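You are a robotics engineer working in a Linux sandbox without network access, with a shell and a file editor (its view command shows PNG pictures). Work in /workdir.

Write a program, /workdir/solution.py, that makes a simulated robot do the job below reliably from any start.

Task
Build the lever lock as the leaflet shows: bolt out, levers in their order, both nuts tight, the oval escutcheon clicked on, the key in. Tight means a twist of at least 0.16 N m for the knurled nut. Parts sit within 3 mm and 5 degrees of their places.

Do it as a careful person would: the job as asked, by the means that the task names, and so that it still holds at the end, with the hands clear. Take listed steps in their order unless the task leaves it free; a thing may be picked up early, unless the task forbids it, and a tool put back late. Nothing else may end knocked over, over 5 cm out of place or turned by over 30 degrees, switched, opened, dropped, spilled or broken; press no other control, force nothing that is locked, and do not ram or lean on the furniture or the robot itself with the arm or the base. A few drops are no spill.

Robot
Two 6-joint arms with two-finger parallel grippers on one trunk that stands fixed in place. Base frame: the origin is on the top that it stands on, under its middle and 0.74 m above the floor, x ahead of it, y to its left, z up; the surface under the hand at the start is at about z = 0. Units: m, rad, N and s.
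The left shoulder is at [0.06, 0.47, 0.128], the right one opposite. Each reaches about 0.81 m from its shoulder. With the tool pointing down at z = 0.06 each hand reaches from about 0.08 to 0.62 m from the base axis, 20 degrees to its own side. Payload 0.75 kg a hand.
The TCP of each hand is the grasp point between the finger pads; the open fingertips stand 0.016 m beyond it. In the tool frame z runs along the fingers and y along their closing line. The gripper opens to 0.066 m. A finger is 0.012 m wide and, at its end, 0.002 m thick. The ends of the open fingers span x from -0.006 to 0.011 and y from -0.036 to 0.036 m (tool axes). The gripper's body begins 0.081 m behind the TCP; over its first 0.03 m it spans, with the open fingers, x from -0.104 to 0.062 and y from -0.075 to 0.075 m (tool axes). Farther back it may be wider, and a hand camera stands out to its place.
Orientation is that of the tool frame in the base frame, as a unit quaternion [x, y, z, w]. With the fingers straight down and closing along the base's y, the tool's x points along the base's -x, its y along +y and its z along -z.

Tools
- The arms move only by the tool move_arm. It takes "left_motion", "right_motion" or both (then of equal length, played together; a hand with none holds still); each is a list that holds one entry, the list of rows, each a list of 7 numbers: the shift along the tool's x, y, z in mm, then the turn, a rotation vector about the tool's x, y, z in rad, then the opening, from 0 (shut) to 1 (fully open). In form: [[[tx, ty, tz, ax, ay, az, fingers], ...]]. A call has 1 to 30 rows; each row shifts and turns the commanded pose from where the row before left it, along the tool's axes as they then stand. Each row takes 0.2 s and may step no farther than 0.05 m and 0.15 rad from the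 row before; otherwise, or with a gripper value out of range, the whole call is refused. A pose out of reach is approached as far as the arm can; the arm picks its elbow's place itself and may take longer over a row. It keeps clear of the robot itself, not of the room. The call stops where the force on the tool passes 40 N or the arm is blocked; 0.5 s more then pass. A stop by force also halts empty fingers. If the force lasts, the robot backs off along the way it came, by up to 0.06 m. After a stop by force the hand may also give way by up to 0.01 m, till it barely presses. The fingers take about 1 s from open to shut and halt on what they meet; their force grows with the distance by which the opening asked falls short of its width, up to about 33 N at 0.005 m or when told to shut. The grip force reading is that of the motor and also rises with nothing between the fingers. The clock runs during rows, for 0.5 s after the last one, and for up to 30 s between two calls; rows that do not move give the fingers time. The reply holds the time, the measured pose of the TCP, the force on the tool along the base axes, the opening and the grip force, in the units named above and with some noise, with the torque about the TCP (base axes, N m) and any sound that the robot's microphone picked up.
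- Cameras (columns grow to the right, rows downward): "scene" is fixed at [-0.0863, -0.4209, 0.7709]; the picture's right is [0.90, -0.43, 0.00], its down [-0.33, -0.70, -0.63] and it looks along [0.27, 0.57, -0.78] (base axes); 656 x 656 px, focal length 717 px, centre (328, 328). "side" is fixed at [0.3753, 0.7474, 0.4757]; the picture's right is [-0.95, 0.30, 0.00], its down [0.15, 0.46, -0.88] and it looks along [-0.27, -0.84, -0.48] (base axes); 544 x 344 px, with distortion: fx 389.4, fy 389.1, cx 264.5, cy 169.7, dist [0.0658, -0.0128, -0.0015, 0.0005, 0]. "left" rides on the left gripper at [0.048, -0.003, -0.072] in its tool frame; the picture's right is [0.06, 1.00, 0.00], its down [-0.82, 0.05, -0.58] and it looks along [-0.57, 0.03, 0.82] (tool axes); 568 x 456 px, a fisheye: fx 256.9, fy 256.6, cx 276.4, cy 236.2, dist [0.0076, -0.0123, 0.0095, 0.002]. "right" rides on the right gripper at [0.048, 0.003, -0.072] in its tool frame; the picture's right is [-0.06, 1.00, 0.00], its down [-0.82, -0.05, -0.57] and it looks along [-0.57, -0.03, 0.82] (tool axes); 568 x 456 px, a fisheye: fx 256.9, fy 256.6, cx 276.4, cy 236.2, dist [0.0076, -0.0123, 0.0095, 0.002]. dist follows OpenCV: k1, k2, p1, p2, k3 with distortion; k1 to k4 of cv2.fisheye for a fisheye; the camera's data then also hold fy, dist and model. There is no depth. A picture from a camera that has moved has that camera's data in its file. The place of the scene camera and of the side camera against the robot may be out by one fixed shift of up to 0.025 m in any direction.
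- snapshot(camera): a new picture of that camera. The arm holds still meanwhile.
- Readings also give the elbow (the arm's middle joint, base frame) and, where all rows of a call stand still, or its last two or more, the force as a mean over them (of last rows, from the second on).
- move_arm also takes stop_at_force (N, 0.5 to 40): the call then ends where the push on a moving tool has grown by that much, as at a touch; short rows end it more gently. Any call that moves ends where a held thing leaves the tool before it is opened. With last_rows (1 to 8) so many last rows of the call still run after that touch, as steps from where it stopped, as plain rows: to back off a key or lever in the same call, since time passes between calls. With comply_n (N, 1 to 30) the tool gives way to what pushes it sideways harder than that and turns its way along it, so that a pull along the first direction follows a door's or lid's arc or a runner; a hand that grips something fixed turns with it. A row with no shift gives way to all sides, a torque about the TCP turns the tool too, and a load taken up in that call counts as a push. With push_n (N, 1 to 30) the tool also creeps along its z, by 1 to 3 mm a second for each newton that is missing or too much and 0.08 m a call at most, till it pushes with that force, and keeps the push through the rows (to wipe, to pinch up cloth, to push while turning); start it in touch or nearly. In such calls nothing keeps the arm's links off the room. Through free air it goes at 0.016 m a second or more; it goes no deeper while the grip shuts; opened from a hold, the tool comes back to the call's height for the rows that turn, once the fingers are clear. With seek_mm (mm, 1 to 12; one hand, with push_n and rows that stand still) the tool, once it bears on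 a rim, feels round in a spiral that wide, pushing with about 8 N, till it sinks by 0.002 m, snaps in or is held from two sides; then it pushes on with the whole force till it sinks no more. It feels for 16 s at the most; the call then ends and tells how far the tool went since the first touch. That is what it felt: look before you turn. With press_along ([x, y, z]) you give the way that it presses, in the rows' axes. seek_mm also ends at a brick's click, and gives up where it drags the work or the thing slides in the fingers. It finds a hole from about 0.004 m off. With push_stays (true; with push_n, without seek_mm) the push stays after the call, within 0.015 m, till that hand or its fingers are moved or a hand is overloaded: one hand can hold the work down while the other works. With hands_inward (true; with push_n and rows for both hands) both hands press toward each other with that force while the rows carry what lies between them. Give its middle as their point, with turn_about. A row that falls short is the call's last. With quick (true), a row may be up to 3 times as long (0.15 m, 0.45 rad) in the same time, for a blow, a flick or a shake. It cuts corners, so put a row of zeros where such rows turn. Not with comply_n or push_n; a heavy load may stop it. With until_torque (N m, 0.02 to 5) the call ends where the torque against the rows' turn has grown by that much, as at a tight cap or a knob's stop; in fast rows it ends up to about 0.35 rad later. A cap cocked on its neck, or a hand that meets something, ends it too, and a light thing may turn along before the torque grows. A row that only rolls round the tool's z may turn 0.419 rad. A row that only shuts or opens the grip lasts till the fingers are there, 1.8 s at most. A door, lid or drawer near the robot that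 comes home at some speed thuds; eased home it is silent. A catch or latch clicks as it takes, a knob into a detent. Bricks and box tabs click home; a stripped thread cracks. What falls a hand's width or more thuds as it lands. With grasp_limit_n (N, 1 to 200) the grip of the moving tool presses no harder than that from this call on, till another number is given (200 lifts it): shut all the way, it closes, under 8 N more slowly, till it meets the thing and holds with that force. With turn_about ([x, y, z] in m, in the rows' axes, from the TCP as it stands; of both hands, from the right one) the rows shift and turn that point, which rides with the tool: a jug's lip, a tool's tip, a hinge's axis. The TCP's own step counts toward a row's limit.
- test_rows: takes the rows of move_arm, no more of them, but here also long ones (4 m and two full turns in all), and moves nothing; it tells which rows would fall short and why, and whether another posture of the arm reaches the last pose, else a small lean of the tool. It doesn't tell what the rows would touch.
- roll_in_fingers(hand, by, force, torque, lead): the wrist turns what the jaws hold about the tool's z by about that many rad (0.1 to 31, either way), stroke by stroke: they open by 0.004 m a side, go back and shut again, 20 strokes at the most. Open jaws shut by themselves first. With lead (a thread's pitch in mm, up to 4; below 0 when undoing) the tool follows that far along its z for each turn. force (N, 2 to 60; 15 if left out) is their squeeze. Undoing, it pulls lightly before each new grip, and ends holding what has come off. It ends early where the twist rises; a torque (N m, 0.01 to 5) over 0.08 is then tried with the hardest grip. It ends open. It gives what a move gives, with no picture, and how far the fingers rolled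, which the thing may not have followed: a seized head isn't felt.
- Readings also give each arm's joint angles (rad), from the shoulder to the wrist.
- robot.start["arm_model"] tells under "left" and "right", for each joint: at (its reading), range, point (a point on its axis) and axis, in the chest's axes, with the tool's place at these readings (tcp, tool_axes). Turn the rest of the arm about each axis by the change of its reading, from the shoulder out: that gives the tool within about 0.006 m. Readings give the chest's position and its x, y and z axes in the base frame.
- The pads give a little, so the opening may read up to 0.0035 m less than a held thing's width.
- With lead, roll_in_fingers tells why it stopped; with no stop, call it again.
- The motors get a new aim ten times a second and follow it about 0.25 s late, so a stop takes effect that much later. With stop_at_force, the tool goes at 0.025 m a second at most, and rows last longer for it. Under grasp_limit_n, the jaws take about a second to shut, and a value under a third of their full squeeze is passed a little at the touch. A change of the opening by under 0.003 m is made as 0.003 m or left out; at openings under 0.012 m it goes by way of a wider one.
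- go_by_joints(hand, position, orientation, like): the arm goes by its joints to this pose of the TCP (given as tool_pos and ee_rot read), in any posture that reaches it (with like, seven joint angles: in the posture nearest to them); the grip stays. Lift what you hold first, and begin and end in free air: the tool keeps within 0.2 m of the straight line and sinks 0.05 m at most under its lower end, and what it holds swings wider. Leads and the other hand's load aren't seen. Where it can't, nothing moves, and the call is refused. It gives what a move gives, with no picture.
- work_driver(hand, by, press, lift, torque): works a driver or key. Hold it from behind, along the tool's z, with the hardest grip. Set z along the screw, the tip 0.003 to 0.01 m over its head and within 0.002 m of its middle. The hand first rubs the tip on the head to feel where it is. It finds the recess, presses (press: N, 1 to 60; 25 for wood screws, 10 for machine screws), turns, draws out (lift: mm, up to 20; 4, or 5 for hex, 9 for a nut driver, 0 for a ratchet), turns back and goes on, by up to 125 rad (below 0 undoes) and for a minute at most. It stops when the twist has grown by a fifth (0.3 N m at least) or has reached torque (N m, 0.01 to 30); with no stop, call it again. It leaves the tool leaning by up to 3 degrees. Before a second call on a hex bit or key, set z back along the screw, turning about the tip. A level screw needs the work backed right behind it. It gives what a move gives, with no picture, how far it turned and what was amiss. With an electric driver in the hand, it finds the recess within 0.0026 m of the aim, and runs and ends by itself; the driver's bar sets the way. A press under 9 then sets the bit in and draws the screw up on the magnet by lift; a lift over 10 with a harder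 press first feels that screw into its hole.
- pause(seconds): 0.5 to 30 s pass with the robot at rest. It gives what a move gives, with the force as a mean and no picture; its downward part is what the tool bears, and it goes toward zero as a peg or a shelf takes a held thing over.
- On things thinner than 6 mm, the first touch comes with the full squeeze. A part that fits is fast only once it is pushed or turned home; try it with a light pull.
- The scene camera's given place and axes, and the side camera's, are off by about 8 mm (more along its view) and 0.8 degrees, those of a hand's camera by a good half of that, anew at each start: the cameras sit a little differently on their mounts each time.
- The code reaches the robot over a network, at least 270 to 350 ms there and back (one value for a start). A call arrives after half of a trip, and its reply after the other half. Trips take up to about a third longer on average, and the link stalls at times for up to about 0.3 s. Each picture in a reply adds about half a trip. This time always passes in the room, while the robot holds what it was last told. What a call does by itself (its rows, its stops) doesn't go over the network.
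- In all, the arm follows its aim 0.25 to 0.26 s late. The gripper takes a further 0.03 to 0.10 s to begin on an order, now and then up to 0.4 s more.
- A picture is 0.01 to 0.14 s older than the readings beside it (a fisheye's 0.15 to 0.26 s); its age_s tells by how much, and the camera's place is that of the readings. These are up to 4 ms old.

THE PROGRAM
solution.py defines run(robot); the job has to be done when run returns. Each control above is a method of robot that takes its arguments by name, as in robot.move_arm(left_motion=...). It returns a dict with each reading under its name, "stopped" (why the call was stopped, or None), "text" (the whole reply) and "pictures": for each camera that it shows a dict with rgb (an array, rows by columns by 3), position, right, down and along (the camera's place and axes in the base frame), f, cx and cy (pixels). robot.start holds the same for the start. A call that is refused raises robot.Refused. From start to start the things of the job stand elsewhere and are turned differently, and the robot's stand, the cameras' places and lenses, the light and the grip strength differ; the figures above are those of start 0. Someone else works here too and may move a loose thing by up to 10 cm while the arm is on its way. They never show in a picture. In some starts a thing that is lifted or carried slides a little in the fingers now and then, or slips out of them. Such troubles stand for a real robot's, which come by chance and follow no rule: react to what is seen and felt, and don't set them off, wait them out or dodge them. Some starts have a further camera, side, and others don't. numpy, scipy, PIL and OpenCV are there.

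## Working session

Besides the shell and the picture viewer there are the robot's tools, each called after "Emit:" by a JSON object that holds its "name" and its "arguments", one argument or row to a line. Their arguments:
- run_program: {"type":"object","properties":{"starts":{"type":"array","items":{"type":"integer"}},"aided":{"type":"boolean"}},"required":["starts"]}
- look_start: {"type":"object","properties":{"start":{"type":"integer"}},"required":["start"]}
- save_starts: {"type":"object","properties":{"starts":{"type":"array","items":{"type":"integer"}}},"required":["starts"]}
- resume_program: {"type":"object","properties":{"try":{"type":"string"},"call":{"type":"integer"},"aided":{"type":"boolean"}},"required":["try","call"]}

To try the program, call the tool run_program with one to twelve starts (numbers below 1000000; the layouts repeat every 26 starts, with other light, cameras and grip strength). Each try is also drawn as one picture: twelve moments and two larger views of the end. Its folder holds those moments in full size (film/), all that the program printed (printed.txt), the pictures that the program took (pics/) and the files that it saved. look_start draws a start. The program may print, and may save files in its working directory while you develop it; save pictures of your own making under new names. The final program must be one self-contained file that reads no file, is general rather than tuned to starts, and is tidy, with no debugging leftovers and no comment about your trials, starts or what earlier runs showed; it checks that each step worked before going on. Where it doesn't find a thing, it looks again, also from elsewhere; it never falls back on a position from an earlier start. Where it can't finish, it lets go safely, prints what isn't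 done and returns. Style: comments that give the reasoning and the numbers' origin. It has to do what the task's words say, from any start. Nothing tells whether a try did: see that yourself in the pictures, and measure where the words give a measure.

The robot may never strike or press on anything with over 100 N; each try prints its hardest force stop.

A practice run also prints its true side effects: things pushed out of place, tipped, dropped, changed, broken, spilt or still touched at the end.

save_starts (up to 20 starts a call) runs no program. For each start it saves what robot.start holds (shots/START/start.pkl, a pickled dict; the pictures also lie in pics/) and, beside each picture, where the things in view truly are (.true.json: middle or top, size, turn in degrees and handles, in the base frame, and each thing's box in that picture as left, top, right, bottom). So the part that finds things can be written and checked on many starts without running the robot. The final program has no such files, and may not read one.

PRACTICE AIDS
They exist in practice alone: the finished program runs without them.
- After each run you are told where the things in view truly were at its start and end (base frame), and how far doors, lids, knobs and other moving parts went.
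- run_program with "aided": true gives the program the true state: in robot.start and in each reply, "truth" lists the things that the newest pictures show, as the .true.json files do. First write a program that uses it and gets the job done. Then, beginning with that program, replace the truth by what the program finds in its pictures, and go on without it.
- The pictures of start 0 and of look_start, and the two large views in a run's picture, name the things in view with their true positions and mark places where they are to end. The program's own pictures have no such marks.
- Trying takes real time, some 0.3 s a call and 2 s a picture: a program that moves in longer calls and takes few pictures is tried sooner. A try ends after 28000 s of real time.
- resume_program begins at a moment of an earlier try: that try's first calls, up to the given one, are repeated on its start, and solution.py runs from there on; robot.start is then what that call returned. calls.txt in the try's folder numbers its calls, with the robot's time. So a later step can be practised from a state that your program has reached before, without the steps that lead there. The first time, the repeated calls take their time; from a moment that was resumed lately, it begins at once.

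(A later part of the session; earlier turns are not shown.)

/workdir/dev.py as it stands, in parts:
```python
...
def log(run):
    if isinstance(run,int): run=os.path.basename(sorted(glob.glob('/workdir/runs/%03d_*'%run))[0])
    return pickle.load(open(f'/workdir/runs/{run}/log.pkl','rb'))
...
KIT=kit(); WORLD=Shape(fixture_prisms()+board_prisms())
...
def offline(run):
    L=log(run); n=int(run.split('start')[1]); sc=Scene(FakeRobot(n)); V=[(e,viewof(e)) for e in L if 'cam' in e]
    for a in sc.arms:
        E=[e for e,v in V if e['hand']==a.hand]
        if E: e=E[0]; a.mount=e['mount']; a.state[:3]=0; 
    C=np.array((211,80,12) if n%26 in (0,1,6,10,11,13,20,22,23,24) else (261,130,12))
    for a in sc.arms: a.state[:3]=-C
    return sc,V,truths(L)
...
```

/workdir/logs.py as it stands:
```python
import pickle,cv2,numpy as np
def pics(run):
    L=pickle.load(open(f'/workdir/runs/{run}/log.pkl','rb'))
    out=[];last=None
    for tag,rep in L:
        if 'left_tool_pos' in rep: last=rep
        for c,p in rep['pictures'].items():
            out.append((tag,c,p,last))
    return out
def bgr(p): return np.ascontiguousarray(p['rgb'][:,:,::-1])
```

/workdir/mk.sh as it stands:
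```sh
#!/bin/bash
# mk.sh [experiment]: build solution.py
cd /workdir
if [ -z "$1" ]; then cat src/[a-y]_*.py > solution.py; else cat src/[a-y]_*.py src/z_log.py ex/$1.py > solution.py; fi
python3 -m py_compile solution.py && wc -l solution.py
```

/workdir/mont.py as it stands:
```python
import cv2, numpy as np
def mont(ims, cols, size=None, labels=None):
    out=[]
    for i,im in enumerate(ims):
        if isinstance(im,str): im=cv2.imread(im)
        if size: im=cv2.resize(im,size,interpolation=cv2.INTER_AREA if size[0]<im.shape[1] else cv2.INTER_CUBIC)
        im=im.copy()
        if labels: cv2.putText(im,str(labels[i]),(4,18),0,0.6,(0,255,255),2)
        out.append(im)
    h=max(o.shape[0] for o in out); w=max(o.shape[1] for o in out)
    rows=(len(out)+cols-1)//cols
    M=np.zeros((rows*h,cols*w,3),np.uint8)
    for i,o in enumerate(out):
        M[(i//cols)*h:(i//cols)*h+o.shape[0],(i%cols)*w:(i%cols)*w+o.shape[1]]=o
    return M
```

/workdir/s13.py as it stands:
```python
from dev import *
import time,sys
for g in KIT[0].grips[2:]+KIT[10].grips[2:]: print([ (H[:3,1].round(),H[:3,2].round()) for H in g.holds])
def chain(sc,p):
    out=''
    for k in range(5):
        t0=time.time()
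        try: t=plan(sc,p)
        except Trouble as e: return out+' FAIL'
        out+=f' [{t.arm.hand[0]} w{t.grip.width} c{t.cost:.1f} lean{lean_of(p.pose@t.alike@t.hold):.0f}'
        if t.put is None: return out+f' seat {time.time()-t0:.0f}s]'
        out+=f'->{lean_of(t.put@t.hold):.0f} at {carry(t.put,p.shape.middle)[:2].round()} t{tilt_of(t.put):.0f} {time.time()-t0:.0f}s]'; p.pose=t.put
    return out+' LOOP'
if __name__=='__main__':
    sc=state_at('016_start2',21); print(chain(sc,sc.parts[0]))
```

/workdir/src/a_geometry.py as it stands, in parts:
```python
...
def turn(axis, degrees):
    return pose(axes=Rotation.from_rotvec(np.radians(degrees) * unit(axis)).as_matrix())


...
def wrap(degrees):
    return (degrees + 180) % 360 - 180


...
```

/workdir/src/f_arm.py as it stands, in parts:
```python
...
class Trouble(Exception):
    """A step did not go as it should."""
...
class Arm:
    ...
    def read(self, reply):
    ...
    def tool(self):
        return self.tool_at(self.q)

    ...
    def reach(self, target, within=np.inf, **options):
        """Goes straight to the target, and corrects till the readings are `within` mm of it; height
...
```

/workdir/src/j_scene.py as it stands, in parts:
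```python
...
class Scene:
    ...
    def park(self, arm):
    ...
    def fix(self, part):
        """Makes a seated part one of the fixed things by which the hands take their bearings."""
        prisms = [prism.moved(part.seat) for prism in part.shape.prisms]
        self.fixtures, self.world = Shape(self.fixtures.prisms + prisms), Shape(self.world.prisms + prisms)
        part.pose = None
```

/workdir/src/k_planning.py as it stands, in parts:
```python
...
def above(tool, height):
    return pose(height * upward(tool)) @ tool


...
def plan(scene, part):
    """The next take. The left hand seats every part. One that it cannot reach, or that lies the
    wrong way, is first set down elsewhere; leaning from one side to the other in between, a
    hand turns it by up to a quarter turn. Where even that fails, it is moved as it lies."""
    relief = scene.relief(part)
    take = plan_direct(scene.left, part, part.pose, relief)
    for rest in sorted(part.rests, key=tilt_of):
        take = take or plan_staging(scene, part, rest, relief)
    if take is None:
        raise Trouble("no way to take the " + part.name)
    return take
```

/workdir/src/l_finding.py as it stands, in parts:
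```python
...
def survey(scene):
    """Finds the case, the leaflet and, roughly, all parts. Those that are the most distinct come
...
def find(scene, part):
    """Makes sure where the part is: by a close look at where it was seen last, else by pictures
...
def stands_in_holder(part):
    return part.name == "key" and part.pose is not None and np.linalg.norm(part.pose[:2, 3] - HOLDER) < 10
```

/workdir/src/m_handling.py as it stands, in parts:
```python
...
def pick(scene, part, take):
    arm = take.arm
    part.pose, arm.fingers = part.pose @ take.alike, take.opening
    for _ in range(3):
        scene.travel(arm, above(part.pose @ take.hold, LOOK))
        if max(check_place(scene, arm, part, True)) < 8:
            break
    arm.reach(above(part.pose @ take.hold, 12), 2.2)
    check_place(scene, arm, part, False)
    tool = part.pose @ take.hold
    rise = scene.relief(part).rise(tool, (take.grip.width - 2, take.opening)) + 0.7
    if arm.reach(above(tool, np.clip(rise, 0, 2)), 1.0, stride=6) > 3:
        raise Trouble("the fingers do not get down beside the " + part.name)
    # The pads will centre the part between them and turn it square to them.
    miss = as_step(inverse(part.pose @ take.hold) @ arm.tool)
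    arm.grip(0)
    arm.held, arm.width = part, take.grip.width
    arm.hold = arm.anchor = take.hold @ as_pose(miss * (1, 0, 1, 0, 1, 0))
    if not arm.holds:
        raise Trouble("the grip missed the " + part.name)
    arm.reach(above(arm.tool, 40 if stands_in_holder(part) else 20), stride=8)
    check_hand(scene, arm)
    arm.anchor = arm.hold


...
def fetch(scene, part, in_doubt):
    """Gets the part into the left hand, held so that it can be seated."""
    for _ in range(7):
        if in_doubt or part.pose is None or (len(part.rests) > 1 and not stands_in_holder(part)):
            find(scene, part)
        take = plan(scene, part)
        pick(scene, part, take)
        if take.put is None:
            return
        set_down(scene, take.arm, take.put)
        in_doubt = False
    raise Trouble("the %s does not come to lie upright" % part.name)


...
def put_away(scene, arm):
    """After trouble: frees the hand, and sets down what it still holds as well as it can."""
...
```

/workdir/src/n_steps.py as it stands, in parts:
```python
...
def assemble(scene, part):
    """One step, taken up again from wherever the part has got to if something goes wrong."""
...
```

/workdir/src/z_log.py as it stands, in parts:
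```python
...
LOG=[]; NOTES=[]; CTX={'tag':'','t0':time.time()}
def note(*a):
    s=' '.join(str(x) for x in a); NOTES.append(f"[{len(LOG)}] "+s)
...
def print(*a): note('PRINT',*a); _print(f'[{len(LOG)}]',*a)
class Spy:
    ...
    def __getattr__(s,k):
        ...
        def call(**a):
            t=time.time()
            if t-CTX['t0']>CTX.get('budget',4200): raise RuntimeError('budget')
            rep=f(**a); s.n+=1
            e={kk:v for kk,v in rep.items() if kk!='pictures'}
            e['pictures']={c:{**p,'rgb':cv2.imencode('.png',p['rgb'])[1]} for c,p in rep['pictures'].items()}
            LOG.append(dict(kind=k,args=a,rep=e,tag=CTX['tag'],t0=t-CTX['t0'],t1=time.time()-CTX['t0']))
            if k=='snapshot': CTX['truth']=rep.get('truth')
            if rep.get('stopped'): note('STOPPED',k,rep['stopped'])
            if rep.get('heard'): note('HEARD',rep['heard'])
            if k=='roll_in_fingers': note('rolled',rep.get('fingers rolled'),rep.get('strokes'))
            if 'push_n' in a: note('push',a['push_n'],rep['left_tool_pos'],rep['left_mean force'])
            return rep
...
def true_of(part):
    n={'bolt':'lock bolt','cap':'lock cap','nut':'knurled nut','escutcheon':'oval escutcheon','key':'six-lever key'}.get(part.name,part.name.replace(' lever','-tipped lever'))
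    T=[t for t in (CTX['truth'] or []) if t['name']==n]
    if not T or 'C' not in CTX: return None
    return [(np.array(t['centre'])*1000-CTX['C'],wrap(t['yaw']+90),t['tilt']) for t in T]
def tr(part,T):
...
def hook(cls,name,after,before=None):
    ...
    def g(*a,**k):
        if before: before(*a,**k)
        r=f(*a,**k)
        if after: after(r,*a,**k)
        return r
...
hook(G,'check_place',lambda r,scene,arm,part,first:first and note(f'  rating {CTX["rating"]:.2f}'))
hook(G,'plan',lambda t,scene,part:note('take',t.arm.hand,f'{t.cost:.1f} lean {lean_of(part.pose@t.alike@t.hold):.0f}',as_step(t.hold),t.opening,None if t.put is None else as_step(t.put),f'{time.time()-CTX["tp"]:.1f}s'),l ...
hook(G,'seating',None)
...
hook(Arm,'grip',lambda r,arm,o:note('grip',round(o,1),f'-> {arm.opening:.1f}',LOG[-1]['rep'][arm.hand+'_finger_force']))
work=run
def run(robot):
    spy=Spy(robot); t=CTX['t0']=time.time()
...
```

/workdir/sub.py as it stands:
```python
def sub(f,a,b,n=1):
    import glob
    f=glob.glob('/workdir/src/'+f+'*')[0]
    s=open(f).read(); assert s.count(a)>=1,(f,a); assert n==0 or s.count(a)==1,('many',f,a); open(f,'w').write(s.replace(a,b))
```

```bash
cd /workdir; for r in runs/01[2-8]_*; do echo $r $(grep -h "^calls" $r/printed.txt); done | head -40; python3 - <<'E'
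from dev import *
L=log('017_start13')
import collections
D=collections.defaultdict(list)
pt=0;prev=0
for e in L:
    if e['kind']=='move_arm':
        rows=len((e['args'].get('left_motion') or e['args'].get('right_motion'))[0])
        D[int(e['t0']//400)].append((e['t1']-e['t0'],e['rep']['time_s']-pt,rows,e['t0']-prev))
    if 'time_s' in e['rep']: pt=e['rep']['time_s']
    prev=e['t1']
for k,v in D.items(): v=np.array(v); print(k*400,len(v),v.sum(0).round(),'real/sim %.2f'%(v[:,0].sum()/v[:,1].sum()))
E
```

```text
runs/012_start9 calls 218 secs 587
runs/013_start0 calls 26 secs 73
runs/013_start1 calls 26 secs 79
runs/013_start2 calls 25 secs 69
runs/013_start3 calls 26 secs 67
runs/013_start4 calls 25 secs 75
runs/013_start5 calls 25 secs 76
runs/014_start10 calls 11 secs 37
runs/014_start13 calls 30 secs 104
runs/014_start14 calls 9 secs 24
runs/014_start15 calls 31 secs 99
runs/014_start18 calls 31 secs 98
runs/014_start19 calls 31 secs 102
runs/014_start20 calls 31 secs 102
runs/014_start21 calls 31 secs 109
runs/014_start28 calls 30 secs 103
runs/014_start29 calls 31 secs 100
runs/014_start30 calls 30 secs 98
runs/014_start6 calls 32 secs 106
runs/015_start11 calls 260 secs 1059
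runs/015_start12 calls 254 secs 1093
runs/015_start9 calls 230 secs 917
runs/016_start1 calls 53 secs 252
runs/016_start2 calls 56 secs 286
runs/016_start3 calls 465 secs 1795
runs/016_start4 calls 264 secs 1044
runs/016_start8 calls 397 secs 1653
runs/016_start9 calls 542 secs 2061
runs/017_start1 calls 647 secs 2572
runs/017_start13 calls 948 secs 4200
runs/017_start2 calls 719 secs 3430
runs/017_start21 calls 880 secs 4203
runs/017_start3 calls 814 secs 3628
runs/017_start4 calls 861 secs 4202
runs/017_start8 calls 899 secs 4202
runs/017_start9 calls 775 secs 4203
runs/018_start8 calls 666 secs 440
0 42 [179. 198. 518. 169.] real/sim 0.91
400 90 [293. 293. 924.  49.] real/sim 1.00
800 40 [315. 179. 539.  29.] real/sim 1.76
1200 48 [309. 189. 526.  28.] real/sim 1.64
1600 65 [315. 226. 615.  25.] real/sim 1.40
2000 106 [276. 318. 893.  46.] real/sim 0.87
2400 46 [178. 173. 457.  31.] real/sim 1.03
2800 26 [104. 110. 325.  16.] real/sim 0.95
3200 52 [206. 231. 551.  61.] real/sim 0.89
3600 77 [283. 275. 748.  42.] real/sim 1.03
4000 52 [150. 154. 400.  19.] real/sim 0.98
```

```bash
cd /workdir; python3 - <<'E'
from sub import sub
sub('z_','''    return [(np.array(t['centre'])*1000-CTX['C'],wrap(t['yaw']+90),t['tilt']) for t in T]''','''    for t in CTX['truth']:
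        if t['name']=='lever lock case': CTX['C']=np.r_[np.array(t['centre'][:2])*1000,12]; CTX['Cy']=wrap(t['yaw']+90)
    a=CTX.get('Cy',0); a=a if abs(a)<20 else 0
    return [(turn(Z,-a)[:3,:3]@(np.array(t['centre'])*1000-CTX['C']),wrap(t['yaw']+90-a),t['tilt']) for t in T]''')
sub('z_',"CTX.get('budget',4200)","CTX.get('budget',6000)")
sub('z_',"work=run\n","""hook(Arm,'press',lambda r,arm,n:note('push',n,arm.tool[:3,3],LOG[-1]['rep'].get('left_mean force')))
work=run
""")
# failures
sub('m_','''        take = plan(scene, part)
        pick(scene, part, take)
''','''        take = plan(scene, part)
        part.failures.append(part.pose @ take.alike @ take.hold)
        pick(scene, part, take)
        part.failures.pop()
''')
sub('m_','''        if in_doubt or part.pose is None or (len(part.rests) > 1 and not stands_in_holder(part)):
            find(scene, part)
        take = plan(scene, part)
''','''        # The first pictures, from afar, are only trusted for a part that can lie but one way.
        sure = not in_doubt and part.pose is not None and (len(part.rests) == 1 or stands_in_holder(part))
        take = plan(scene, part) if sure else None
        if take is None:
            find(scene, part)
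            take = plan(scene, part)
        if take is None:
            raise Trouble("no way to take the " + part.name)
''')
sub('k_','''    if take is None:
        raise Trouble("no way to take the " + part.name)
    return take''','    return take')
sub('k_','''"""The next take. The left''','''"""The next take, or None. The left''')
sub('z_',"hook(G,'plan',lambda t,scene,part:note(","hook(G,'plan',lambda t,scene,part:note('take None') if t is None else note(")
sub('m_','''    if arm.reach(above(tool, np.clip(rise, 0, 2)), 1.0, stride=6) > 3:
''','''    tool = above(tool, np.clip(rise, 0, 2))
    if arm.reach(tool, 1.0, stride=6) > 2.5 and arm.reach(tool, 1.5, stride=6) > 3:
''')
s=open('s13.py').read().replace('''        try: t=plan(sc,p)
        except Trouble as e: return out+' FAIL'
''','''        t=plan(sc,p)
        if t is None: return out+' FAIL'
''').replace("for g in KIT[0].grips[2:]+KIT[10].grips[2:]: print([ (H[:3,1].round(),H[:3,2].round()) for H in g.holds])\n","")
open('s13.py','w').write(s)
E
cat > ex/late.py <<'E'
def work(robot):
    CTX['budget']=2700
    scene = Scene(robot); survey(scene); bad=[]
    for part in [scene.parts[i] for i in (9,10,12,13,11)]:
        ok=assemble(scene, part)
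        if not ok:
            bad.append(part.name)
            for arm in scene.arms: put_away(scene, arm)
        if part.name=='cap':
            if not ok: break
            scene.fix(part)
    for arm in scene.arms:
        put_away(scene, arm); scene.park(arm)
    print('BAD',bad)
E
./mk.sh late; cat > s17.py <<'E'
from s13 import *
for run in sys.argv[1:]:
    sc,V,TR=offline(run); sc.leaflet,P=pickle.load(open('v/%s.pkl'%run,'rb'))
    for p,T in zip(sc.parts,P): p.pose=T
    for p in sc.parts:
        if p.pose is None: print(run,p.name,'NONE'); continue
        print(run,p.name,chain(sc,p),flush=True); p.pose=p.seat
        if p.name=='cap': sc.fix(p)
E
python3 s17.py 014_start13
```

```text
2122 solution.py
014_start13 spring comb  [l w44 c9.2 lean0 seat 0s]
014_start13 ward block  [l w22 c4.5 lean27->40 at [ 90. -20.] t0 1s] [l w48 c7.7 lean0 seat 0s]
014_start13 bolt  [l w26 c9.1 lean0 seat 0s]
014_start13 red lever  [l w33.0 c7.4 lean0 seat 0s]
014_start13 white lever  [l w27.2 c7.2 lean0 seat 0s]
014_start13 blue lever  [l w30.1 c7.6 lean20 seat 0s]
014_start13 black lever  [l w35.0 c7.1 lean0 seat 0s]
014_start13 green lever  [l w28.6 c15.6 lean20 seat 0s]
014_start13 purple lever  [l w31.6 c7.1 lean0 seat 0s]
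014_start13 cap  [l w37.8 c7.2 lean0 seat 0s]
014_start13 nut  [r w23.4 c0.5 lean0->0 at [  -5. -105.] t0 10s] [l w23.4 c7.9 lean0 seat 1s]
014_start13 nut  [r w23.4 c0.5 lean0->0 at [  -5. -105.] t0 12s] [l w23.4 c7.9 lean0 seat 1s]
014_start13 escutcheon  [l w33 c8.4 lean0 seat 0s]
014_start13 key  [l w28 c12.4 lean30 seat 0s]
```

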